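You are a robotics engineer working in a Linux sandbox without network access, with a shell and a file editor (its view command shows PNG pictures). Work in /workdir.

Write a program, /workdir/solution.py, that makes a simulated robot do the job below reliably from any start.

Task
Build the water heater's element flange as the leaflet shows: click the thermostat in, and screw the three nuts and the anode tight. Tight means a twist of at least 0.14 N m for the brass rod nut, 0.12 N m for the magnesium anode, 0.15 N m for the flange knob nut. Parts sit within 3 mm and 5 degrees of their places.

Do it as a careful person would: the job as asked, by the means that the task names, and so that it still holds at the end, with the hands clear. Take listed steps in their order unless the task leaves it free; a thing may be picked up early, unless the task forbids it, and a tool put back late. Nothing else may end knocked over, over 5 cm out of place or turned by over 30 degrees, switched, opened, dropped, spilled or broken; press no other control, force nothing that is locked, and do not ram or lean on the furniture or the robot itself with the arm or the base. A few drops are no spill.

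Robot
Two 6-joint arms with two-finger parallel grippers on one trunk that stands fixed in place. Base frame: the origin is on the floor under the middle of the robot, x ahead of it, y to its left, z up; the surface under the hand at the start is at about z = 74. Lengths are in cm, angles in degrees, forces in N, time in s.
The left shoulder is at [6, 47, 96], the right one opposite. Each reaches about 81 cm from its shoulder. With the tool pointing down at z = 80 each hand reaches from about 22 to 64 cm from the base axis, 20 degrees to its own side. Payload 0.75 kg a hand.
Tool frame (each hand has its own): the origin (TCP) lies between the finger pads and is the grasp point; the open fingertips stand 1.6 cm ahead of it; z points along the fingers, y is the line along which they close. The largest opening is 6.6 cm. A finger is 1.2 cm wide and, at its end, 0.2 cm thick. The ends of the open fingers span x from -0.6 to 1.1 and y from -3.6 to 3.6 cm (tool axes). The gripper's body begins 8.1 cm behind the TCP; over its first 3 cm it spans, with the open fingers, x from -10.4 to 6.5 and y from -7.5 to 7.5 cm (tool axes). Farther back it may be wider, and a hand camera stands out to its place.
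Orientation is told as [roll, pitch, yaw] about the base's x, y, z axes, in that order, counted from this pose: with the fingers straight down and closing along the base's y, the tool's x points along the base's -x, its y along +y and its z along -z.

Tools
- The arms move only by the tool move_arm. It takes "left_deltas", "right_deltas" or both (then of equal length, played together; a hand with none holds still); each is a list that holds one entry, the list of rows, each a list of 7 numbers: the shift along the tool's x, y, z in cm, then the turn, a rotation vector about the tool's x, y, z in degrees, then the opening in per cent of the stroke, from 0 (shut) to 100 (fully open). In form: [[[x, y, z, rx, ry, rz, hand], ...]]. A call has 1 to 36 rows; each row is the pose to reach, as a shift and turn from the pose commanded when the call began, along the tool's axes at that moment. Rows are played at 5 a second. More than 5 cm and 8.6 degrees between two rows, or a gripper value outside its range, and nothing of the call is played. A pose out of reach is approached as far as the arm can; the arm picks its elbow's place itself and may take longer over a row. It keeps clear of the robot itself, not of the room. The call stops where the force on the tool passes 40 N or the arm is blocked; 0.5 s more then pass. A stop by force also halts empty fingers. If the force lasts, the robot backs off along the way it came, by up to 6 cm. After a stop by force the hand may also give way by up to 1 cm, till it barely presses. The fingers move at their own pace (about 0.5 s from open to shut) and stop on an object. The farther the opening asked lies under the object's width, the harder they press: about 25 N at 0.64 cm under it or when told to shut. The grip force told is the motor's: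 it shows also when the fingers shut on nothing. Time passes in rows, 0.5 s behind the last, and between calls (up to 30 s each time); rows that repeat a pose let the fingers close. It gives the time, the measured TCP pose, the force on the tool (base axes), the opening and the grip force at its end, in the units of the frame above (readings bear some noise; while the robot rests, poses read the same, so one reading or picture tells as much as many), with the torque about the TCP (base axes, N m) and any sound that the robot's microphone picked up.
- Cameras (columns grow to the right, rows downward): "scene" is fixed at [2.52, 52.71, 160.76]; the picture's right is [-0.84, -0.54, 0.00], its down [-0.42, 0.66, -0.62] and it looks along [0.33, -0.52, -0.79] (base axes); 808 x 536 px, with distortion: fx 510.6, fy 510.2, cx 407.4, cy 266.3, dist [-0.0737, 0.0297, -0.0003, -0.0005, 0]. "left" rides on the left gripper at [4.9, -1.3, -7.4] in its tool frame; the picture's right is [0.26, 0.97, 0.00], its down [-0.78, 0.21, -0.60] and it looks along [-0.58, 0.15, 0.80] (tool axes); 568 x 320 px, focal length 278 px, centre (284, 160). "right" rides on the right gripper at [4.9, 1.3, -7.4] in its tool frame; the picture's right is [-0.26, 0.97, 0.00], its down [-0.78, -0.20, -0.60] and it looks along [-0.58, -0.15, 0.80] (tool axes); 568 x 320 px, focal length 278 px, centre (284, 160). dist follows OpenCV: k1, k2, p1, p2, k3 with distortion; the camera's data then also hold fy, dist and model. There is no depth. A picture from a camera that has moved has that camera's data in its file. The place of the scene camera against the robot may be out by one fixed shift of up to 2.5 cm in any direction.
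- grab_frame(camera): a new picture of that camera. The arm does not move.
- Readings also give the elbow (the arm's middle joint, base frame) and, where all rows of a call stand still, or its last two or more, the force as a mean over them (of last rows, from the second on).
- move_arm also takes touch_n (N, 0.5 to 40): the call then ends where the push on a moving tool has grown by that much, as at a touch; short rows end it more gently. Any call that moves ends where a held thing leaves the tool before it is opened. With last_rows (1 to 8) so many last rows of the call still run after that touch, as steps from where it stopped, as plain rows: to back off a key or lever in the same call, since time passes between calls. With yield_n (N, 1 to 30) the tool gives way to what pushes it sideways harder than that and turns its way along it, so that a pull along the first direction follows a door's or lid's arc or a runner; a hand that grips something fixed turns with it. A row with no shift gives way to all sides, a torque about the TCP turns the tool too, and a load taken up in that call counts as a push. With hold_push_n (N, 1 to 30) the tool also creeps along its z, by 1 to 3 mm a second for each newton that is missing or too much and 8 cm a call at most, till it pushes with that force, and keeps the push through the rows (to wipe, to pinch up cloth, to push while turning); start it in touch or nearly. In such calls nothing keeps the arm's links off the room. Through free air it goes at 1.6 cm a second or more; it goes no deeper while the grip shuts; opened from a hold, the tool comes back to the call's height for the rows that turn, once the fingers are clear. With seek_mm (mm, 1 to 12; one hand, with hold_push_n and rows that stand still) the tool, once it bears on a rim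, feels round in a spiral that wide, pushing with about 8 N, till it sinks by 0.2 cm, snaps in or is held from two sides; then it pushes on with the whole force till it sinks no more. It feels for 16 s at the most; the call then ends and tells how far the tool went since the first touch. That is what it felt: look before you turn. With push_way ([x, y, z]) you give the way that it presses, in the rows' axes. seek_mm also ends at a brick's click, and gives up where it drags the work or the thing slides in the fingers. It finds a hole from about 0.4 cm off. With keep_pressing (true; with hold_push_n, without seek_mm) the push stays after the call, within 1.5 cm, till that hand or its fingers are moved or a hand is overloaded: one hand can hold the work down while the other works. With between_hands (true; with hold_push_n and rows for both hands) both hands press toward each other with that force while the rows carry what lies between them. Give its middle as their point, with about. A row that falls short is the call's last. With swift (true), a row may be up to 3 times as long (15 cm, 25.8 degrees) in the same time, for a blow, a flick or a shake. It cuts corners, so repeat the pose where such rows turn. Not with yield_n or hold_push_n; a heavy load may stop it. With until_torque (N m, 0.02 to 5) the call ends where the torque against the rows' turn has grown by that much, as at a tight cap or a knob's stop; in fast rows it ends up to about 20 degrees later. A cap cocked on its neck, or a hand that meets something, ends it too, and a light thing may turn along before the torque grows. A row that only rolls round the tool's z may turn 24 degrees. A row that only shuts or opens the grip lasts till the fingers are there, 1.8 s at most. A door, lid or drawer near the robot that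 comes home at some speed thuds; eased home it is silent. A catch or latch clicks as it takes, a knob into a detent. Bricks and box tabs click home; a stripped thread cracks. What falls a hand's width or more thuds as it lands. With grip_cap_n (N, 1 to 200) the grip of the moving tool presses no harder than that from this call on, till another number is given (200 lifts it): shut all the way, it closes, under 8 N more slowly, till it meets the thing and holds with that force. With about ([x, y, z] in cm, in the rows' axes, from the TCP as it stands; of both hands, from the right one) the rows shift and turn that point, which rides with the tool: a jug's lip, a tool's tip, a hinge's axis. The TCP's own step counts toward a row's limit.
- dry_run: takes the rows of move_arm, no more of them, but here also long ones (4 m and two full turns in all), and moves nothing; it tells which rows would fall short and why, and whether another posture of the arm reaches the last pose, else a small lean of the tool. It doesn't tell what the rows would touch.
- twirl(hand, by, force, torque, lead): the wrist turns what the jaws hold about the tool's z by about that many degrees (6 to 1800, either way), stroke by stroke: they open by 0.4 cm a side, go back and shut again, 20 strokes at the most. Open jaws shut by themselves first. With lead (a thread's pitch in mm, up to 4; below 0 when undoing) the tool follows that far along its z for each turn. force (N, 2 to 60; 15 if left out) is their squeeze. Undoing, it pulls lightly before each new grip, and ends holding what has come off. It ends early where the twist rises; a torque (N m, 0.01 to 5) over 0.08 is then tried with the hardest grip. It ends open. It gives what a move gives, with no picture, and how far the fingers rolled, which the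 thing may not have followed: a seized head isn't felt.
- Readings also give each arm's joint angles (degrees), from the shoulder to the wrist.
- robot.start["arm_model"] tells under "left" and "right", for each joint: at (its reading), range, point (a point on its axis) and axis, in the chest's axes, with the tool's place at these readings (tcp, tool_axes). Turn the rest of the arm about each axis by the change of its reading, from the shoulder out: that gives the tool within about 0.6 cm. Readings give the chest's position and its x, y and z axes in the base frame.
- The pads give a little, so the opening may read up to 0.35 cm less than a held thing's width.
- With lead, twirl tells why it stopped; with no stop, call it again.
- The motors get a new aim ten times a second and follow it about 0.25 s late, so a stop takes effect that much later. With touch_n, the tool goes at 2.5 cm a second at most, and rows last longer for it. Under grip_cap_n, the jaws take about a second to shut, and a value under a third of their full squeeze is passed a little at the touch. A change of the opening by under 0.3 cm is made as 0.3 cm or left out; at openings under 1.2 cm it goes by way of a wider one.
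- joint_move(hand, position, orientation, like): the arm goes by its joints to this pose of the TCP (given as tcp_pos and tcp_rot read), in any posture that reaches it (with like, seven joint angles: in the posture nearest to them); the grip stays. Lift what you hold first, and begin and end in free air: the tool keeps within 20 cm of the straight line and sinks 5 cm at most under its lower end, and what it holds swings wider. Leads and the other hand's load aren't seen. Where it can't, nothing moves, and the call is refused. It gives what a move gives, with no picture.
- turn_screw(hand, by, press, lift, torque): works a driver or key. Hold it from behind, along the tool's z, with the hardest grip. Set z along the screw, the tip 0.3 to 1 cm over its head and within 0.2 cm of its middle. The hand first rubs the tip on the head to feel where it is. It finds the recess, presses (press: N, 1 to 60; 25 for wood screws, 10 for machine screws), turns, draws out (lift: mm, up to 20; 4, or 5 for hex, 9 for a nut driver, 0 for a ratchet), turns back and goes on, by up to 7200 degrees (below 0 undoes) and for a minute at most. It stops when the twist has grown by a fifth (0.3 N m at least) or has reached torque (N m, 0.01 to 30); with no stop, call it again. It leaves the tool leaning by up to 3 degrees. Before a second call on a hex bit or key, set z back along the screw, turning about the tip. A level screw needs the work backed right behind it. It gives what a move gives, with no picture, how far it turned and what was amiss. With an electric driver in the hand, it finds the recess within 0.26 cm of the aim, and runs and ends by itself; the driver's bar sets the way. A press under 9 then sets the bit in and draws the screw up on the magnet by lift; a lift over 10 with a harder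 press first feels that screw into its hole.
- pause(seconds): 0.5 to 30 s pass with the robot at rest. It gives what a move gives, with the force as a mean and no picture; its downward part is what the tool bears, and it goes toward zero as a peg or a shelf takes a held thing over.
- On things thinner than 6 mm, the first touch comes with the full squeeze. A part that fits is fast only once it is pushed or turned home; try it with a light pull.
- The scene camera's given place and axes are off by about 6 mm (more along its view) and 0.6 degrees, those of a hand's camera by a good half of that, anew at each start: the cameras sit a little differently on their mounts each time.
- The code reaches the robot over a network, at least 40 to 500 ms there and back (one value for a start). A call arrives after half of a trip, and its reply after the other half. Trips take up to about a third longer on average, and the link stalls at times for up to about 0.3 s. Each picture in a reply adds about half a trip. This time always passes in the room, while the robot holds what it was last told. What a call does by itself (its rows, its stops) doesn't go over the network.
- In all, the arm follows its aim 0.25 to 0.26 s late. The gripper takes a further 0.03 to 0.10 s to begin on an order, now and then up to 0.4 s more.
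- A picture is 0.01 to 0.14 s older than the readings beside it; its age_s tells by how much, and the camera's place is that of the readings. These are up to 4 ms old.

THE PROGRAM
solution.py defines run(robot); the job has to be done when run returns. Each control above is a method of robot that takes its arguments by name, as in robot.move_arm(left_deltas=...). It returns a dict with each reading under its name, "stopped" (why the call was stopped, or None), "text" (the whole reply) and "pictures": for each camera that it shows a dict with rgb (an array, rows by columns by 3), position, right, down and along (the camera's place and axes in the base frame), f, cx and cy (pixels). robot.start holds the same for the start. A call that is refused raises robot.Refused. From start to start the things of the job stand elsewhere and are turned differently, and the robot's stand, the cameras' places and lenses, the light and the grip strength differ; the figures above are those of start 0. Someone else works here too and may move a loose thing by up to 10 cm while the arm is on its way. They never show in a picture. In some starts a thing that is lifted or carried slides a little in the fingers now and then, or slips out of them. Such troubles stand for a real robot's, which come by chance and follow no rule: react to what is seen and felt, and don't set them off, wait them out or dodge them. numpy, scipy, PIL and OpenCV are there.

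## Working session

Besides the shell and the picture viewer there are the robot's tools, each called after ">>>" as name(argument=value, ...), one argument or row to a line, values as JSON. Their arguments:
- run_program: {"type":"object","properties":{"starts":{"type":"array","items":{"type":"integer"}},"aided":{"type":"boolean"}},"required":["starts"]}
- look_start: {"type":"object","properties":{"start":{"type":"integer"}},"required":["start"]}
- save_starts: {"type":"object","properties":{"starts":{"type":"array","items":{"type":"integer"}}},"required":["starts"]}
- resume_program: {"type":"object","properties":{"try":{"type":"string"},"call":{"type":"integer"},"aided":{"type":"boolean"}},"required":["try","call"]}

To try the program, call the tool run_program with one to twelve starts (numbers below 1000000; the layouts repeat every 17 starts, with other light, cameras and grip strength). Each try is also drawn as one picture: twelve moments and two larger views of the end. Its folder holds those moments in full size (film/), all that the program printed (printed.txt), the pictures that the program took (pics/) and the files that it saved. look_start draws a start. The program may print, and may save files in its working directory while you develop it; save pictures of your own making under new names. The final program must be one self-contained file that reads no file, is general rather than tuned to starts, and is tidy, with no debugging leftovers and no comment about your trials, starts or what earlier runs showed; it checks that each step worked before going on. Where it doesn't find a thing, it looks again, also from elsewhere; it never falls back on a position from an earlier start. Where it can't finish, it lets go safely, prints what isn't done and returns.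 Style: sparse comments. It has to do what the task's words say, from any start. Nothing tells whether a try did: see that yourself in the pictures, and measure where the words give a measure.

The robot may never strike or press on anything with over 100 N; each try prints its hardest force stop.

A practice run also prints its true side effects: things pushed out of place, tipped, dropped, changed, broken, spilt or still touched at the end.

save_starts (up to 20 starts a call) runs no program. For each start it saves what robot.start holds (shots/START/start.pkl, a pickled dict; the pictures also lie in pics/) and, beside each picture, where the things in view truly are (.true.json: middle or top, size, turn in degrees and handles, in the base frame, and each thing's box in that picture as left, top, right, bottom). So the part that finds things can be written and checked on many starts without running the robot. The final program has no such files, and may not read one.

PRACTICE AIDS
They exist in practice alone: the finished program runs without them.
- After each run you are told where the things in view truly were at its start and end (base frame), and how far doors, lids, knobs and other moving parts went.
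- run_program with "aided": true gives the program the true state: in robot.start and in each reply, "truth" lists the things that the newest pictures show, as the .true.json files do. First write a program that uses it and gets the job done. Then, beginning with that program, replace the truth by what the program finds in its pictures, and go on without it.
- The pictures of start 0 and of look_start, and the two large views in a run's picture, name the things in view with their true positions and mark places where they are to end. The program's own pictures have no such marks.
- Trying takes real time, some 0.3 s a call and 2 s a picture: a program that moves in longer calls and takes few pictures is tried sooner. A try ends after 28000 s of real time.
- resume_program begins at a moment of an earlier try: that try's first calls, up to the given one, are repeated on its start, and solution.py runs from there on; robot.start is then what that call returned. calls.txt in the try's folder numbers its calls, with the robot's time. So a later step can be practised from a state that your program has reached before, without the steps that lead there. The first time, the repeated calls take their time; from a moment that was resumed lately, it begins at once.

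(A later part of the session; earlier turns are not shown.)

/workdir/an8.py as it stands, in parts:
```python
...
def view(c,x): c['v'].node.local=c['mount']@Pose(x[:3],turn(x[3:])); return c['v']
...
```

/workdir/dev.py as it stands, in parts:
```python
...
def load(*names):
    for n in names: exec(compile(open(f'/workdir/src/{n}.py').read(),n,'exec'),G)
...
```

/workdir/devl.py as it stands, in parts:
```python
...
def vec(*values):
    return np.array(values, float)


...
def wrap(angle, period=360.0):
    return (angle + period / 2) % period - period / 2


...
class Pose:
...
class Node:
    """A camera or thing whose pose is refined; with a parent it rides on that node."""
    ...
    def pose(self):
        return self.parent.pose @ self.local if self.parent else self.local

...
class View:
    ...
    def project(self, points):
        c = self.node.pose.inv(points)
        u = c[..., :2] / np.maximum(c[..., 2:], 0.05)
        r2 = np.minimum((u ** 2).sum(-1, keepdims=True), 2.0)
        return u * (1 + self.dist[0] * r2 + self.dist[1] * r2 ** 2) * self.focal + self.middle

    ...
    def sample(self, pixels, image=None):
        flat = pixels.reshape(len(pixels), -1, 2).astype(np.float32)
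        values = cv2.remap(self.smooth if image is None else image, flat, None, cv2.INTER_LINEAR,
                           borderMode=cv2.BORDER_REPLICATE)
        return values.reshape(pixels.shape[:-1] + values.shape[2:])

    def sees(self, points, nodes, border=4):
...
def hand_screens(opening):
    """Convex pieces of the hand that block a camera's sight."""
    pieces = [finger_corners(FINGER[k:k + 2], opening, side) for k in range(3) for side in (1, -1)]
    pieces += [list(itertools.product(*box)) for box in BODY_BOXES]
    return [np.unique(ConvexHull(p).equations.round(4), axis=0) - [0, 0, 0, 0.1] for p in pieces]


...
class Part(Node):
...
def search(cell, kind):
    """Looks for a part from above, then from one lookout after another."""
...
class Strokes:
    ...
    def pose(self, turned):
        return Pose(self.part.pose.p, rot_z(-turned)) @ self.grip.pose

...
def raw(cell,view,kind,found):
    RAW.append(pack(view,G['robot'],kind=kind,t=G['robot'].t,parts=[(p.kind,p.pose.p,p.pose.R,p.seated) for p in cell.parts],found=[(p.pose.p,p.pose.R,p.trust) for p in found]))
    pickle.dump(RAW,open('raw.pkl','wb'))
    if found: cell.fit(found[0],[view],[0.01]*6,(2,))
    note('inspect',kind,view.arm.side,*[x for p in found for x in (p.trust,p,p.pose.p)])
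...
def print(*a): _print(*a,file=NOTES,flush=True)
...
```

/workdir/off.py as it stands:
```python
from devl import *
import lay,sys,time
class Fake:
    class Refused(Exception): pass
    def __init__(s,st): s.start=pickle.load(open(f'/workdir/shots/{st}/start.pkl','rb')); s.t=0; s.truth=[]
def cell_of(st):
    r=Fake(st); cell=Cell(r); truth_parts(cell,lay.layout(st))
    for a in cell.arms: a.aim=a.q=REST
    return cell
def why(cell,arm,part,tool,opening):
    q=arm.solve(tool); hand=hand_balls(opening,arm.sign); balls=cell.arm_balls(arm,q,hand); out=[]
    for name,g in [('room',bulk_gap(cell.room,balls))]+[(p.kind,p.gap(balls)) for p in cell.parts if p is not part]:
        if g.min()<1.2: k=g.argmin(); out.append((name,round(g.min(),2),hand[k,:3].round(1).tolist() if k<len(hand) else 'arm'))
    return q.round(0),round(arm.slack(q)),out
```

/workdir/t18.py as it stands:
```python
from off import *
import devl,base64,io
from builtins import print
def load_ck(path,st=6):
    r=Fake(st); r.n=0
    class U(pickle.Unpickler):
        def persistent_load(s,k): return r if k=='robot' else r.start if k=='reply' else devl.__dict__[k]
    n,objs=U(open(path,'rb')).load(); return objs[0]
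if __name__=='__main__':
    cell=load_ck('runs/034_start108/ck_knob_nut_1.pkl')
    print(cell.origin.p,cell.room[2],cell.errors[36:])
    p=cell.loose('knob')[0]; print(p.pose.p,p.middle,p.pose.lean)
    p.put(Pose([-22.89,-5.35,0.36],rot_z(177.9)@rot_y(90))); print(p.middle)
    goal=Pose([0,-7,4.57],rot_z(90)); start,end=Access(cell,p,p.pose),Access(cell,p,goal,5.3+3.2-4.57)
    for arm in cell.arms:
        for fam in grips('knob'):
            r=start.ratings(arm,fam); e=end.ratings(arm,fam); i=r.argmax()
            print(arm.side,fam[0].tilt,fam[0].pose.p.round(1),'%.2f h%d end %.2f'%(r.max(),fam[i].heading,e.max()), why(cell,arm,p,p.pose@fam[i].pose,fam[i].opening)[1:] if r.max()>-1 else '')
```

```bash
cd /workdir; cat runs/034_start116/printed.txt; ls start0 start0/pics; python -c "
import json;print(json.dumps(json.load(open('shots/0/pics/000_scene.true.json')))[:3000])"
```

```text
sim 1801.7 calls 863
start0:
pics

start0/pics:
000_left.json
000_left.png
000_right.json
000_right.png
000_scene.json
000_scene.png
{"time_s": 0.0, "things": [{"name": "ceramic element block", "centre": [56.4, 29.4, 76.2], "size": [4.6, 4.6, 2.6], "yaw": 129.0, "tilt": 0, "foot_top_z": [74.9, 77.5], "box": [224, 322, 252, 350]}, {"name": "ceramic element block", "centre": [23.7, 3.9, 76.2], "size": [4.6, 4.6, 2.6], "yaw": -37.0, "tilt": 0, "foot_top_z": [74.9, 77.5], "box": [447, 308, 466, 333]}, {"name": "ceramic element block", "centre": [28.7, 36.1, 76.2], "size": [4.6, 4.6, 2.6], "yaw": -136.0, "tilt": 0, "foot_top_z": [74.9, 77.5], "box": [316, 429, 346, 461]}, {"name": "ceramic element block", "centre": [53.0, 20.3, 76.2], "size": [4.6, 4.6, 2.6], "yaw": 147.0, "tilt": 0, "foot_top_z": [74.9, 77.5], "box": [270, 298, 296, 323]}, {"name": "ceramic element block", "centre":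 [46.0, 40.2, 76.2], "size": [4.6, 4.6, 2.6], "yaw": 49.0, "tilt": 0, "foot_top_z": [74.9, 77.5], "box": [223, 394, 253, 425]}, {"name": "sheathed flange", "centre": [45.5, -19.0, 82.7], "size": [16.3, 16.3, 15.6], "yaw": -90.0, "tilt": 0, "foot_top_z": [74.9, 90.4], "box": [401, 155, 455, 236]}, {"name": "flange gasket", "centre": [32.8, -39.6, 75.5], "size": [11.2, 11.2, 1.2], "yaw": -108.0, "tilt": 0, "foot_top_z": [74.9, 76.1], "box": [485, 161, 532, 196]}, {"name": "stem thermostat", "centre": [34.5, 36.5, 81.1], "size": [2.6, 2.0, 12.5], "yaw": -90.0, "tilt": 0, "foot_top_z": [74.9, 87.4], "box": [289, 401, 313, 440]}, {"name": "brass rod nut", "centre": [45.9, 28.6, 75.6], "size": [2.5, 2.5, 1.4], "yaw": 14.0, "tilt": 0, "foot_top_z": [74.9, 76.3], "box": [276, 354, 290, 368]}, {"name": "flange knob nut", "centre": [24.8, -14.8, 76.1], "size": [2.6, 2.6, 2.4], "yaw": 125.0, "tilt": 0, "foot_top_z": [74.9, 77.3], "box": [486, 249, 498, 263]}, {"name": "flange knob nut", "centre": [32.5, -25.7, 76.1], "size": [2.6, 2.6, 2.4], "yaw": -97.0, "tilt": 0, "foot_top_z": [74.9, 77.3], "box": [478, 204, 490, 218]}, {"name": "magnesium anode", "centre": [50.5, -33.5, 84.2], "size": [2.1, 2.1, 18.5], "yaw": -90.0, "tilt": 0, "foot_top_z": [74.9, 93.4], "box": [430, 102, 443, 156]}, {"name": "element carrier", "centre": [43.5, 2.5, 83.8], "size": [18.0, 12.0, 17.9], "yaw": -90.0, "tilt": 0, "foot_top_z": [74.9, 92.7], "box": [325, 249, 421, 307]}, {"name": "heater flange work board", "centre": [40.5, 2.5, 76.7], "size": [90.0, 36.0, 5.4], "yaw": -90.0, "tilt": 0, "foot_top_z": [74.0, 79.4], "box": [161, 139, 550, 530]}]}
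```

View /workdir/start0/pics/000_scene.png

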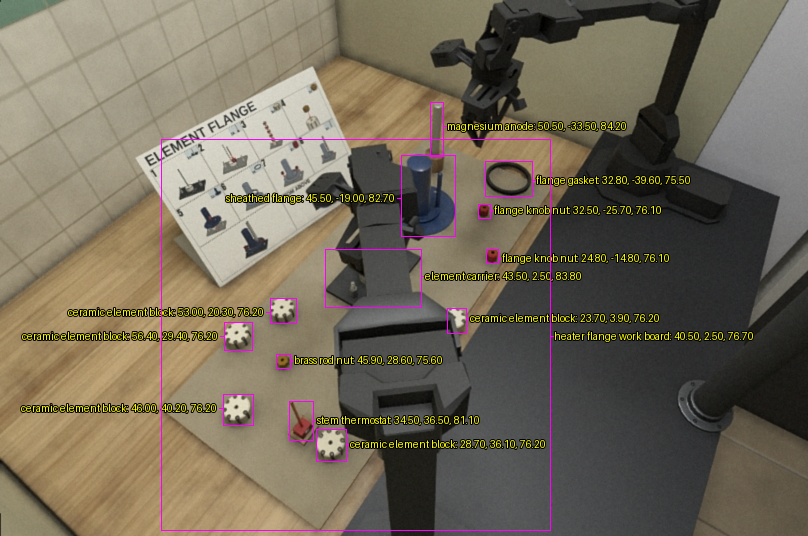

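```bash
cd /workdir; ls runs | head -12; ls runs/001_start0 runs/001_start0/pics runs/002_start0 2>/dev/null | head -50; ls tmp | grep -i -E "leaf|lf" 
```

```text
002_start1
003_start6
004_start6
005_start0
006_start0
007_start0
007_start1
007_start4
008_start6
009_start6
010_start6
011_start0
```

```bash
cd /workdir; ls runs/002_start1 runs/002_start1/pics runs/003_start6 runs/003_start6/pics pics | head -90 | tr '\n' ' '; ls tmp | tr '\n' ' '
```

```text
pics:  runs/002_start1: calls.txt film film.png leaf0.pkl leaf0.png leaf1.pkl leaf1.png leaf2.pkl leaf2.png leaf3.pkl leaf3.png leaf4.pkl leaf4.png leaf5.pkl leaf5.png leaf6.pkl leaf6.png leaf7.pkl leaf7.png pics printed.txt solution.py  runs/002_start1/pics: 000_left.json 000_left.png 000_right.json 000_right.png 000_scene.json 000_scene.png 005_left.json 005_left.png 007_left.json 007_left.png 009_left.json 009_left.png 011_left.json 011_left.png 014_left.json 014_left.png 016_left.json 016_left.png 018_left.json 018_left.png 021_left.json 021_left.png  runs/003_start6: calls.txt film film.png leaf0.pkl leaf0.png leaf1.pkl leaf1.png leaf2.pkl leaf2.png leaf3.pkl leaf3.png leaf4.pkl leaf4.png leaf5.pkl leaf5.png leaf6.pkl leaf6.png leaf7.pkl leaf7.png leaf8.pkl leaf8.png leaf9.pkl leaf9.png pics printed.txt solution.py  runs/003_start6/pics: 000_left.json 000_left.png 000_right.json 000_right.png 000_scene.json 000_scene.png 005_left.json 005_left.png 007_left.json 007_left.png 009_left.json a.png a.txt b.png b.txt c.png calib.pkl cand.pkl d1.txt d2.txt m.jpg m.png m0.png m1.png m2.png m3.png p1.txt p2.txt plat.png sag.pkl src_v1 src_v2 src_v3 src_v4 src_v5 src_v6 src_v7 src_v8 
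```

```bash
cd /workdir; python - <<'E'
import cv2,numpy as np
ims=[cv2.imread(f'runs/003_start6/leaf{i}.png') for i in range(10)]
print([i.shape for i in ims])
ims=[cv2.resize(i,(568,320),interpolation=cv2.INTER_AREA) if i.shape[1]!=568 else i for i in ims]
cv2.imwrite('tmp/m.png',np.vstack([np.hstack(ims[k:k+3]) for k in (0,3,6)]))
E
```

```text
[(320, 568, 3), (320, 568, 3), (320, 568, 3), (320, 568, 3), (320, 568, 3), (320, 568, 3), (320, 568, 3), (320, 568, 3), (320, 568, 3), (320, 568, 3)]
```

View /workdir/tmp/m.png

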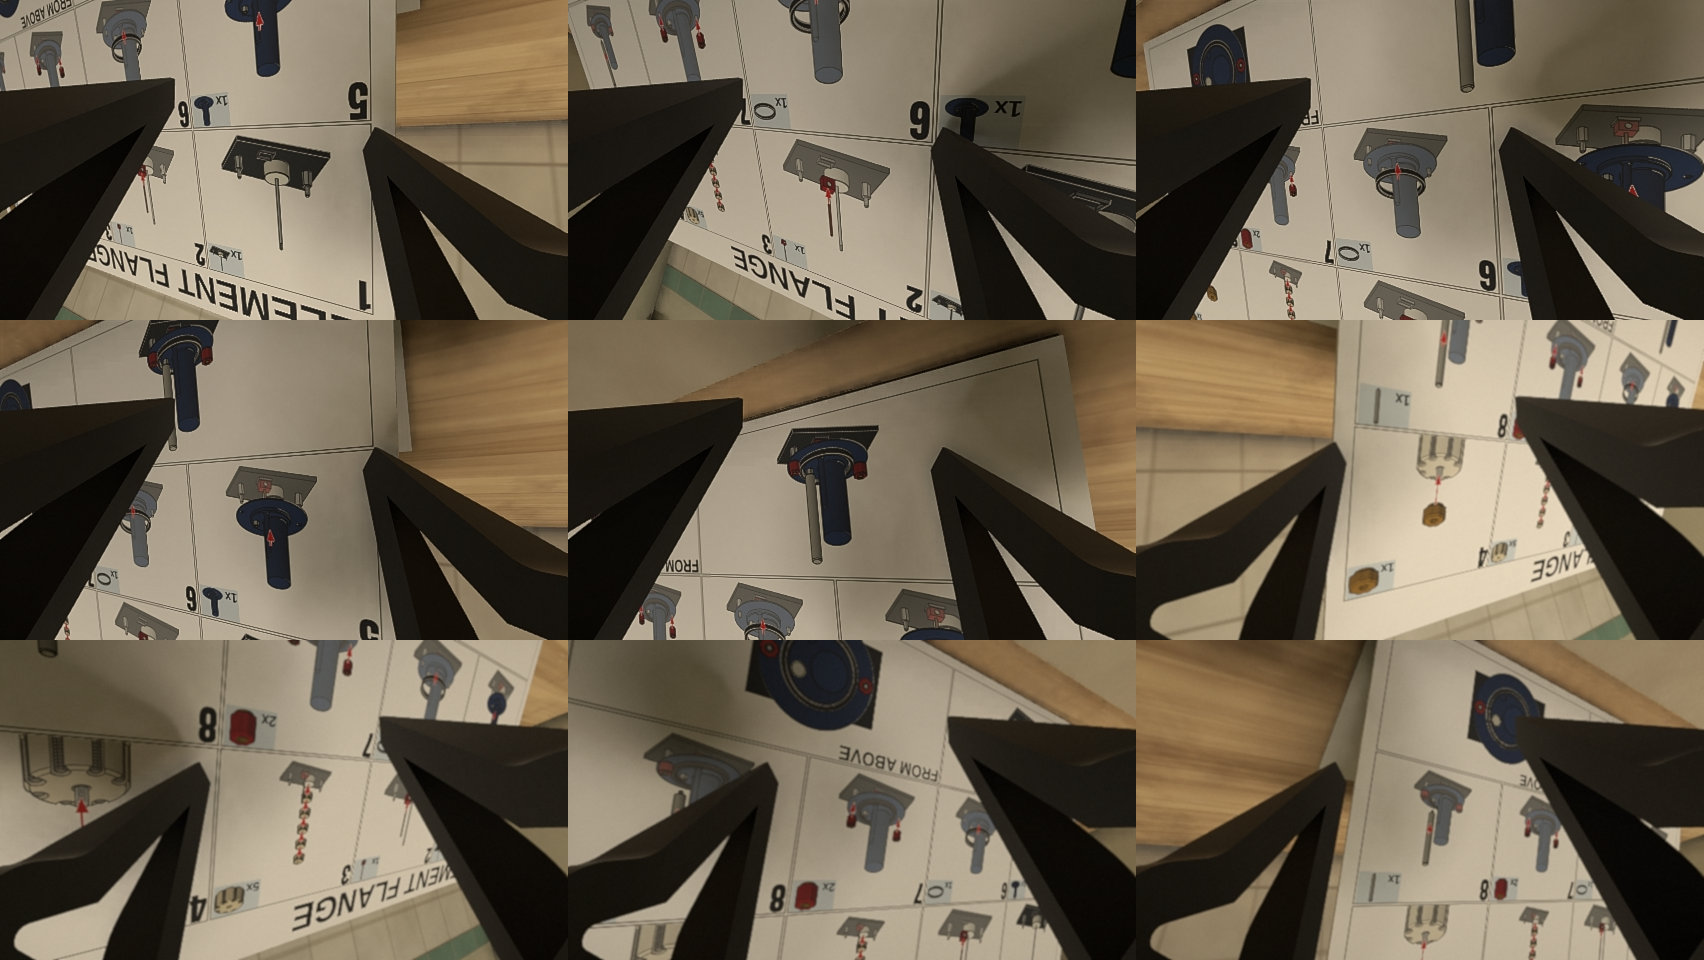

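```bash
cd /workdir; cat src/20_fit.py
```

```text
# ---------------------------------------------------------------- fitting models to pictures

# Colour mixes that rise toward the inside of a thing; "any" takes every edge.
TONES = {"dark": (-0.33, -0.34, -0.33), "light": (0.33, 0.34, 0.33), "red": (0.9, -1.1, 0.0),
         "blue": (-0.7, -0.3, 1.25), "brass": (0.7, 0.5, -1.6), "any": None}


class Solid:
    """An upright cylinder (r), box (r a pair) or regular prism (sides) of a model."""

    def __init__(self, x, y, z0, z1, r, tone="any", rims="top bottom side", sides=0, phase=0.0, hole=False):
        self.centre, self.z0, self.z1, self.r = vec(x, y), z0, z1, r
        self.tone, self.rims, self.hole = tone, rims.split(), hole
        self.round = np.isscalar(r) and not sides
        if np.isscalar(r):
            a = np.radians(phase) + np.arange(sides or 20) * 2 * np.pi / (sides or 20)
            self.corners = self.centre + r * np.c_[np.cos(a), np.sin(a)]
        else:
            self.corners = self.centre + vec(*r) * [(1, 1), (-1, 1), (-1, -1), (1, -1)]
        run = np.roll(self.corners, -1, 0) - self.corners
        self.normals = unit(np.c_[run[:, 1], -run[:, 0], 0 * run[:, 0]])
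        reach = (self.normals[:, :2] * self.corners).sum(1)
        self.planes = np.r_[np.c_[self.normals, 0.03 - reach], [[0, 0, 1, 0.03 - z1], [0, 0, -1, z0 + 0.03]]]

    def outline(self, eye, gap):
        """Rows of point, tangent, outward direction and rim number of the outline seen from eye."""
        if self.round:
            n = int(np.clip(2 * np.pi * self.r / gap, 10, 120))
            a = np.arange(n) * 2 * np.pi / n
            out = np.c_[np.cos(a), np.sin(a), 0 * a]
            ring = self.centre + self.r * out[:, :2]
            to_eye = eye[:2] - self.centre
            half = np.arccos(min(1.0, self.r / max(np.linalg.norm(to_eye), 1e-6)))
            a = np.arctan2(to_eye[1], to_eye[0]) + vec(-half, half) if half else vec()
            post_out = np.c_[np.cos(a), np.sin(a), 0 * a]
            posts = self.centre + self.r * post_out[:, :2]
        else:
            ring, out = [], []
            for a, b, normal in zip(self.corners, np.roll(self.corners, -1, 0), self.normals):
                n = max(1, int(np.linalg.norm(b - a) / gap))
                ring += list(a + (b - a) * (np.arange(n)[:, None] + 1) / (n + 1))
                out += [normal] * n
            ring, out = np.array(ring), np.array(out)
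            facing = ((eye[:2] - self.corners) * self.normals[:, :2]).sum(1) > 0
            edge = facing != np.roll(facing, 1)
            posts, post_out = self.corners[edge], unit(self.normals + np.roll(self.normals, 1, 0))[edge]
        front = ((eye[:2] - ring) * out[:, :2]).sum(1) > 0
        along = np.cross(UP, out)
        parts = [np.zeros((0, 10))]
        for number, name, z, up in ((0, "top", self.z1, 1), (1, "bottom", self.z0, -1)):
            face_seen = (eye[2] - z) * up > 0
            if self.hole:
                use, outward = np.full(len(ring), face_seen), out
            else:
                use, outward = front != face_seen, out + up * UP
                if name == "top" and "face" in self.rims and face_seen:
                    use, outward = use | front, out
            if name in self.rims:
                parts.append(np.c_[ring, np.full(len(ring), z), along, outward, np.full(len(ring), number)][use])
        if "side" in self.rims and not self.hole:
            n = max(1, int((self.z1 - self.z0) / gap))
            z = self.z0 + (self.z1 - self.z0) * (np.arange(n) + 1) / (n + 1)
            for post, outward in zip(posts, post_out):
                parts.append(np.c_[np.tile(post, (n, 1)), z, np.tile(np.r_[UP, outward, 2], (n, 1))])
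        return np.concatenate(parts)


def crossed(planes, eye, points):
    """Which sight lines from eye to points pass through the convex body with these planes."""
    a = planes[:, :3] @ eye + planes[:, 3]
    slope = (points - eye) @ planes[:, :3].T
    t = -a / np.where(np.abs(slope) < 1e-9, 1e-9, slope)
    enter = np.where(slope <= -1e-9, t, 0).max(1)
    leave = np.where(slope > -1e-9, t, 1).min(1)
    return np.maximum(enter, 0) < np.minimum(leave, 1)


class Node:
    """A camera or thing whose pose is refined; with a parent it rides on that node."""

    def __init__(self, pose, sigma=None, parent=None, solids=(), screens=()):
        self.local, self.parent, self.solids = pose, parent, solids
        self.prior = pose
        self.info = self.cov = None
        if sigma is not None:
            sigma = np.asarray(sigma, float)
            self.info = np.linalg.inv(sigma) if sigma.ndim == 2 else np.diag(sigma ** -2.0)
        self.screens = [s.planes for s in solids if not s.hole] + list(screens)

    @property
    def pose(self):
        return self.parent.pose @ self.local if self.parent else self.local

    @property
    def chain(self):
        return ([self] if self.info is not None else []) + (self.parent.chain if self.parent else [])

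    def local_of(self, pose):
        return self.parent.pose.inv @ pose if self.parent else pose

    def nudge(self, step):
        self.local = self.local_of(self.pose.nudged(step))

    def strain(self):
        return (self.parent.pose @ self.prior if self.parent else self.prior).step_to(self.pose)


def camera_pose(picture):
    axes = np.c_[picture["right"], picture["down"], picture["along"]]
    return Pose(picture["position"], Rotation.from_matrix(axes).as_matrix())


class View:
    def __init__(self, picture, node):
        self.node, self.rgb, self.screens, self.arm = node, np.asarray(picture["rgb"]), [], None
        self.focal = vec(picture["f"], picture.get("fy", picture["f"]))
        self.middle = vec(picture["cx"], picture["cy"]) - 0.5
        self.dist = np.asarray(picture.get("dist", np.zeros(5)), float)
        self.size = vec(*self.rgb.shape[1::-1])
        smooth = cv2.GaussianBlur(self.rgb.astype(np.float32), (0, 0), 0.7)
        self.smooth = smooth * (130.0 / max(np.percentile(smooth[::4, ::4, 1], 70), 40.0))

    def project(self, points):
        c = self.node.pose.inv(points)
        u = c[..., :2] / np.maximum(c[..., 2:], 0.05)
        r2 = np.minimum((u ** 2).sum(-1, keepdims=True), 2.0)
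        return u * (1 + self.dist[0] * r2 + self.dist[1] * r2 ** 2) * self.focal + self.middle

    def ray(self, pixels):
        u = d = (np.asarray(pixels, float) - self.middle) / self.focal
        for _ in range(5):
            r2 = (u ** 2).sum(-1, keepdims=True)
            u = d / (1 + self.dist[0] * r2 + self.dist[1] * r2 ** 2)
        return unit(np.concatenate([u, np.ones_like(u[..., :1])], -1)) @ self.node.pose.R.T

    def on_level(self, pixels, z):
        ray, eye = self.ray(pixels), self.node.pose.p
        return eye + ray * (z - eye[2]) / np.minimum(ray[..., 2:], -0.02)

    def sample(self, pixels, image=None):
        flat = pixels.reshape(len(pixels), -1, 2).astype(np.float32)
        values = cv2.remap(self.smooth if image is None else image, flat, None, cv2.INTER_LINEAR,
                           borderMode=cv2.BORDER_REPLICATE)
        return values.reshape(pixels.shape[:-1] + values.shape[2:])

    def sees(self, points, nodes, border=4):
        pixels, pose = self.project(points), self.node.pose
        seen = ((pixels > border) & (pixels < self.size - 1 - border)).all(1) & (pose.inv(points)[:, 2] > 1)
        for node in nodes:
            if node.screens and seen.any():
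                back = node.pose.inv
                eye, local = back(pose.p), back(points[seen])
                seen[seen] = ~np.any([crossed(planes, eye, local) for planes in node.screens], 0)
        return seen


class Edges:
    """The model edges that one view should show."""

    def __init__(self, view, things, screens, spacing=4.0):
        eye, rows = view.node.pose.p, [np.zeros((0, 13))]
        for i, thing in enumerate(things):
            pose = thing.pose
            local_eye = pose.inv(eye)
            for j, solid in enumerate(thing.solids):
                if solid.rims:
                    far = np.linalg.norm(local_eye - np.r_[solid.centre, np.clip(local_eye[2], solid.z0, solid.z1)])
                    o = solid.outline(local_eye, max(far, 6.0) * spacing / view.focal[0])
                    labels = np.tile([i, j, list(TONES).index(solid.tone)], (len(o), 1))
                    rows.append(np.c_[pose(o[:, :3]), o[:, 3:6] @ pose.R.T, o[:, 6:9] @ pose.R.T, o[:, 9], labels])
        rows = np.concatenate(rows)
        rows = rows[view.sees(rows[:, :3], [*things, *screens, *view.screens])]
        self.view, self.things, self.points, self.outward = view, things, rows[:, :3], rows[:, 6:9]
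        self.rim, self.thing, self.solid, self.tone = rows[:, 9:].T.astype(int)
        self.pixels = view.project(self.points)
        self.along = unit(view.project(self.points + 0.01 * rows[:, 3:6]) - self.pixels)
        normal = self.along[:, ::-1] * [1, -1]
        side = ((view.project(self.points + 0.01 * self.outward) - self.pixels) * normal).sum(1)
        self.normal = normal * np.where(side < 0, -1, 1)[:, None]

    def response(self, drop):
        """Edge strength from the fall in colour toward the outside, per sample and its tone."""
        strength = np.linalg.norm(drop, axis=-1) * 0.58
        for number, mix in enumerate(TONES.values()):
            if mix:
                strength[self.tone == number] = drop[self.tone == number] @ np.float32(mix)
        return strength

    def match(self, reach):
        """Finds the best edge within reach pixels along each normal."""
        self.offset = self.strength = np.zeros(len(self.pixels))
        if not len(self.pixels):
            return self
        s = np.arange(-reach - 1.5, reach + 1.75, 0.5)
        line = self.pixels[:, None] + self.normal[:, None] * s[:, None]
        profile = sum(self.view.sample(line + self.along[:, None] * t) for t in (-1.3, 0, 1.3)) / 3
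        r, s = self.response(profile[:, :-2] - profile[:, 2:]), s[1:-1]
        peak = (r[:, 1:-1] >= r[:, :-2]) & (r[:, 1:-1] > r[:, 2:]) & (r[:, 1:-1] > 0)
        value = np.where(peak, r[:, 1:-1] / (np.abs(r[:, 1:-1]) + 6) * np.exp(-(s[1:-1] / (reach + 0.5)) ** 2), 0)
        k, i = value.argmax(1) + 1, np.arange(len(r))
        a, b, c = r[i, k - 1], r[i, k], r[i, k + 1]
        self.offset = s[k] + 0.5 * np.clip(0.5 * (c - a) / np.maximum(2 * b - a - c, 1e-6), -0.5, 0.5)
        self.strength = np.where(value.max(1) > 0, b * b / (b * b + 16), 0)
        return self

    def jacobian(self, nodes):
        """How each sample moves along its normal with the shift and turn of each node."""
        grad = np.stack([((self.view.project(self.points + 0.002 * e) - self.pixels) * self.normal).sum(1) / 0.002
                         for e in np.eye(3)], 1)
        J = np.zeros((len(grad), 6 * len(nodes)))
        for k, node in enumerate(nodes):
            sign = vec(*[node in thing.chain for thing in self.things])[self.thing] - (node in self.view.node.chain)
            lever = np.radians(np.cross(self.points - node.pose.p, grad))
            J[:, 6 * k:6 * k + 6] = np.c_[grad, lever] * sign[:, None]
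        return J

    def support(self):
        """Count of the samples that lie on an edge, and of all; holes tell most and count double."""
        weight = 1 + vec(*[self.things[i].solids[j].hole for i, j in zip(self.thing, self.solid)])
        return vec(weight @ (self.strength * (np.abs(self.offset) < 1.1)), weight.sum())

    def best_shift(self, reach, rolls=(0,), mask=None):
        """The shift and roll of the samples in the picture that puts most of them on edges."""
        view, use = self.view, np.ones(len(self.pixels), bool) if mask is None else mask
        if use.sum() < 6:
            return np.zeros(2), 0.0, 0.0
        soft = cv2.GaussianBlur(view.smooth, (0, 0), 1.0)
        gx, gy = cv2.Sobel(soft, -1, 1, 0, scale=0.125), cv2.Sobel(soft, -1, 0, 1, scale=0.125)
        steps = np.arange(-reach, reach + 0.1, 2.0 if reach > 14 else 1.0)
        shifts = np.stack(np.meshgrid(steps, steps), -1).reshape(-1, 2)
        centre, best = self.pixels[use].mean(0), (-1.0, None, None)
        for roll in rolls:
            spin = rot_z(roll)[:2, :2]
            at = ((self.pixels - centre) @ spin.T + centre)[:, None] + shifts
            normal = (self.normal @ spin.T).astype(np.float32)[:, None, None]
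            dx, dy = view.sample(at, gx), view.sample(at, gy)
            r = self.response(-dx * normal[..., 0] - dy * normal[..., 1])
            r = np.maximum(r - 0.6 * np.linalg.norm(dx * normal[..., 1] - dy * normal[..., 0], axis=-1), 0)
            score = (r / (r + 3))[use].mean(0) * (1 - 0.15 * (shifts ** 2).sum(1) / reach ** 2)
            if score.max() > best[0]:
                best = (score.max(), shifts[score.argmax()], roll)
        return best[1], best[2], best[0]


def swing_camera(view, things, screens, reach, rolls=(0,)):
    """Turns the camera so that the things' outlines fall roughly on their edges."""
    edges = Edges(view, things, screens, 7.0)
    shift, roll, score = edges.best_shift(reach, rolls)
    if score:
        centre = edges.pixels.mean(0)
        goal = (edges.pixels - centre) @ rot_z(roll)[:2, :2].T + centre + shift
        swing = Rotation.align_vectors(view.ray(edges.pixels), view.ray(goal))[0]
        view.node.nudge(np.r_[0, 0, 0, swing.as_rotvec(degrees=True)])
    return score


def refine(views, things, screens=(), reaches=(6, 4, 3, 2, 2)):
    """Moves all free nodes till the outlines lie on the pictures' edges; gives count and share of those found."""
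    nodes = list(dict.fromkeys(n for owner in [v.node for v in views] + list(things) for n in owner.chain))
    for reach in reaches:
        found = [Edges(view, things, screens).match(reach) for view in views]
        J = np.concatenate([e.jacobian(nodes) for e in found])
        offset, strength = np.concatenate([e.offset for e in found]), np.concatenate([e.strength for e in found])
        prior = np.zeros((J.shape[1],) * 2)
        for k, node in enumerate(nodes):
            prior[6 * k:6 * k + 6, 6 * k:6 * k + 6] = node.info
        pull, step = prior @ np.concatenate([node.strain() for node in nodes]), np.zeros(J.shape[1])
        for scale in vec(0.8, 0.5, 0.35, 0.25, 0.25) * reach:
            weight = 0.7 * strength / (1 + ((offset - J @ step) / scale) ** 2) ** 2
            H = J.T @ (J * weight[:, None]) + prior
            step = np.linalg.solve(H, J.T @ (weight * offset) - pull)
        cov = np.linalg.inv(H)
        for k in sorted(range(len(nodes)), key=lambda k: -len(nodes[k].chain)):
            nodes[k].nudge(step[6 * k:6 * k + 6])
            nodes[k].cov = cov[6 * k:6 * k + 6, 6 * k:6 * k + 6]
    refine.found = [Edges(view, things, screens).match(2) for view in views]
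    hits, count = sum(edges.support() for edges in refine.found)
    return hits, hits / max(count, 1)
```

```bash
cd /workdir; python - <<'E'
import cv2,numpy as np,glob
a=cv2.imread('runs/003_start6/leaf6.png')[::-1,::-1][140:250,420:568]; b=cv2.imread('runs/003_start6/leaf6.png')[::-1,::-1][20:160,200:340]
c=cv2.imread('runs/003_start6/leaf5.png')[::-1,::-1][100:220,200:330]
row=[cv2.resize(x,(int(x.shape[1]*420/x.shape[0]),420),interpolation=cv2.INTER_CUBIC) for x in (a,b,c)]
top=np.hstack(row)
fs=sorted(glob.glob('runs/034_start109/o*.jpg')); print([f.split('/')[-1][1:-4] for f in fs[12:34]])
ims=[cv2.resize(cv2.imread(fs[k]),(720,405)) for k in (15,17,20,21)]
m=np.vstack([np.hstack(ims[:2]),np.hstack(ims[2:])])
top=cv2.resize(top,(1440,int(420*1440/top.shape[1])))
cv2.imwrite('tmp/m.jpg',np.vstack([top,m]))
E
```

```text
['012_pre', '013_held', '014_over', '015_over', '016_align', '017_align', '018_check', '019_check', '020_placed', '021_placed', '022_inspect', '023_seen', '024_pre', '025_held', '026_over', '027_over', '028_align', '029_align', '030_check', '031_check', '032_placed', '033_placed']
```

View /workdir/tmp/m.jpg

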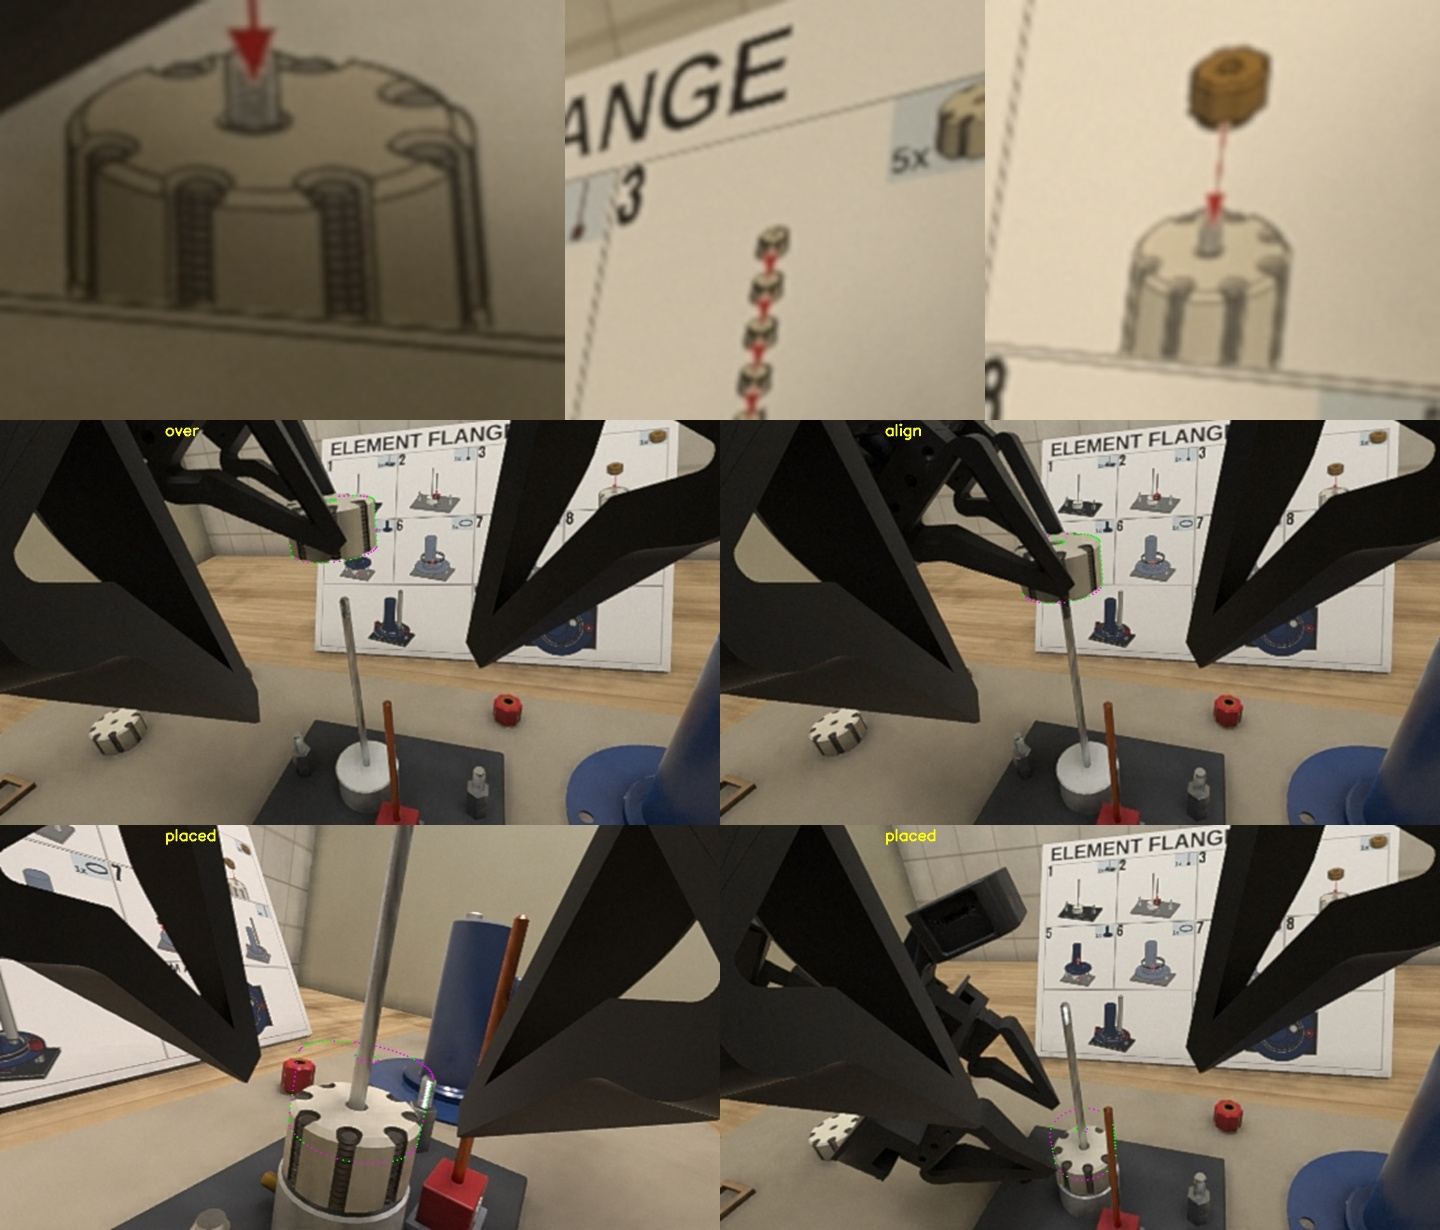

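```bash
cd /workdir; cat > an50.py <<'E'
import sys,re,pickle,numpy as np
w=lambda a,p=360:(a+p/2)%p-p/2
for d in sys.argv[1:]:
    out=[]; base=None
    for l in open(d+'/notes.txt'):
        if l.startswith('===== rod'): break
        if l.startswith('===== block'): out.append('|'); base=None; on=True
        m=re.search(r'#\d+/\d+ (\w+).* yaw ([-\d.]+)/([-\d.]+)',l)
        if m and out:
            e=float(m[3])-float(m[2])
            if m[1]=='seen': base=e
            elif base is not None and m[1] in('held','check','placed'): out.append('%s%.0f'%(m[1][0],w(e-base)))
    print(d[-3:],' '.join(out))
    L=pickle.load(open(d+'/log.pkl','rb')); H={}
    for n,k,kw,r in L:
        T=r.get('truth') or []; C=[t for t in T if 'carrier' in t['name']]
        if not C: continue
        for t in T:
            if 'block' in t['name'] and np.hypot(t['centre'][0]-C[0]['centre'][0],t['centre'][1]-C[0]['centre'][1]-1.2)<0.6:
                lev=(t['centre'][2]-79.8)/2.6
                if abs(lev-round(lev))<0.06 and lev<4.5: H.setdefault(round(lev),[]).append(t['yaw']-C[0]['yaw'])
    print('     later',[(k,'%.0f'%w(v[-1]-v[0])) for k,v in sorted(H.items())])
E
python an50.py runs/034_* | cut -c1-200
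```

```text
102 | h-1 c-0 p-1 | h0 c-0 c0 p0 | h0 c1 p1 | h-0 c-0 p0 | h0 c-0 c-0 c-0 c-0 c-0 c-0 p0
     later [(0, '0'), (1, '0'), (2, '0'), (3, '0'), (4, '1')]
103 | h0 c0 p0 | h0 c0 p0 | h0 c0 p0 | h1 c1 p1 | h0 c2 c2 c2 c2 c2 c2 c2 c2 c1 p2
     later [(0, '0'), (1, '1'), (2, '-1'), (3, '0'), (4, '2')]
105 | h0 c0 p0 | h1 c1 p1 | h-1 c-1 p0 | h0 c-0 p0 | h0 c-0 p0
     later [(0, '0'), (1, '0'), (2, '-1'), (3, '0'), (4, '1')]
107 | h0 c0 p-1 | h0 c0 p0 | h1 c1 p1 | h1 c1 p1 | h1 c-0 p0
     later [(0, '-1'), (1, '-1'), (2, '0'), (3, '0'), (4, '0')]
108 | h0 c0 p-1 | h2 c1 p1 | h1 c1 p2 | h0 c0 p0 | h0 c0 p0
     later [(0, '0'), (1, '1'), (2, '1'), (3, '1'), (4, '5')]
109 | h0 c0 p0 | h0 c1 p1 | h1 c1 p1 | h0 c-0 p0 | h1 c1 p0
     later [(0, '0'), (1, '0'), (2, '-1'), (3, '-1'), (4, '0')]
110 | h0 c0 p0 | h-0 c-1 p-1 | h1 c1 p0 | h-1 c-1 p0 | h-0 c-0 p0
     later [(0, '0'), (1, '0'), (2, '-1'), (3, '0'), (4, '8')]
112 | h-0 c3 p3 | h-0 c1 p1 | h0 c-0 p1 | h1 c5 p5 | h-0 c0 p0
     later [(0, '0'), (1, '0'), (2, '-1'), (3, '0'), (4, '1')]
113 | h-1 c0 p-1 | h0 c1 c1 c1 p1 | h0 c0 p1 | h0 c1 c1 p1 | h0 c1 p1
     later [(0, '0'), (1, '0'), (2, '-1'), (3, '0'), (4, '0')]
114 | h0 c0 p0 | h0 c0 p0 | h-1 c0 p0 | h-1 c0 c0 p-1 | h-2 c-1 p-2
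     later [(0, '0'), (1, '1'), (2, '0'), (3, '0'), (4, '1')]
116 | h0 c0 p0 | h-0 c1 c0 p1 | h1 c-0 c0 p1 | h-0 c-0 p0 | h-1 c0 p-0
     later [(0, '0'), (1, '-1'), (2, '0'), (3, '-1'), (4, '0')]
118 | h1 c0 c1 p0 | h-0 c4 p4 | h-0 c-1 p-2 | h1 c1 p0 | h0 c6 p6
     later [(0, '0'), (1, '0'), (2, '0'), (3, '0'), (4, '2')]
```

```bash
cd /workdir; cat > t21.py <<'E'
from t18 import *
import glob
A=np.arange(0,360,3.75)
def phase(view,part,rings):
    z=0
    for r,h in rings:
        pts=part.pose(np.c_[r*np.cos(np.radians(A)),r*np.sin(np.radians(A)),0*A+h])
        seen=view.sees(pts,[part]+view.screens)
        if seen.sum()>12:
            v=np.log(view.sample(view.project(pts))[:,1]+8)[seen]
            z+=((v.mean()-v)*np.exp(8j*np.radians(A[seen]))).sum()
    return np.degrees(np.angle(z))/8,abs(z)
S={'top1.9':[(1.9,2.62)],'top2.0':[(2.0,2.62)],'top2.1':[(2.1,2.6)],'side':[(2.32,1.3)]}; E={k:[] for k in S}
for d in sorted(glob.glob('runs/034_*')):
    for r in pickle.load(open(d+'/raw.pkl','rb')):
        if r['kind']!='block' or not r['found']: continue
        pic=dict(r['pic']); pic['rgb']=cv2.imdecode(pic['rgb'],1); v=View(pic,Node(Pose(*r['cam'])))
        v.screens=[Node(Pose(*r['eye']).inv,parent=v.node,screens=hand_screens(r['opening']))]
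        p=Part('block',Pose(*r['found'][0][:2])); C=load_ck(d+'/ck_finding_the_carrier.pkl').C
        t=min([t for t in r['truth'] if 'block' in t['name']],key=lambda t:np.linalg.norm(vec(*t['centre'])-C-p.middle))
        for k,rings in S.items():
            a,m=phase(v,p,rings); E[k].append((wrap(p.pose.yaw+a-t['yaw']-90-22.5,45),m))
for k,e in E.items():
    e=np.array(e); print(k,len(e),'mean %.1f sd %.1f range %.1f %.1f'%(e[:,0].mean(),e[:,0].std(),e[:,0].min(),e[:,0].max()),'amp',np.percentile(e[:,1],[0,10,50]))
E
python t21.py
```

```text
top1.9 70 mean -4.9 sd 21.2 range -22.5 22.5 amp [ 0.3  19.46 23.46]
top2.0 70 mean -6.1 sd 20.9 range -22.5 22.5 amp [ 0.45 19.31 22.27]
top2.1 70 mean -7.4 sd 20.4 range -22.5 22.4 amp [ 0.88 16.77 19.26]
side 70 mean -1.5 sd 21.0 range -22.4 22.4 amp [0.8  3.27 5.44]
```

```bash
cd /workdir; sed -i "s/-90-22.5,45),m))/-90,45),m,p.pose.lean,p.pose.p[2],r['found'][0][2],int(d[-3:])))/" t21.py; cat >> t21.py <<'E'
e=np.array(E['top1.9']); print(e[(e[:,1]<15)|(abs(e[:,0])>1.5)])
E
python t21.py
```

```text
top1.9 70 mean 0.3 sd 2.4 range -9.5 16.8 amp [ 0.3  19.46 23.46]
top2.0 70 mean 0.3 sd 2.4 range -8.9 17.4 amp [ 0.45 19.31 22.27]
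top2.1 70 mean 0.3 sd 2.4 range -9.2 17.0 amp [ 0.88 16.77 19.26]
side 70 mean -0.2 sd 2.1 range -9.4 6.4 amp [0.8  3.27 5.44]
[[  2.24  19.44  20.92  -0.17   0.86 103.  ]
 [  2.06  19.27  20.64  -0.17   0.87 103.  ]
 [ -9.45   0.3   25.13  -0.03   0.53 113.  ]
 [  2.08  19.49  21.11  -0.29   0.69 116.  ]
 [  1.9   18.32  18.83  -0.3    0.75 116.  ]
 [ -1.61  27.37  14.59  -0.65   0.78 118.  ]
 [ 16.82   0.95  90.01   1.42   0.5  118.  ]]
```

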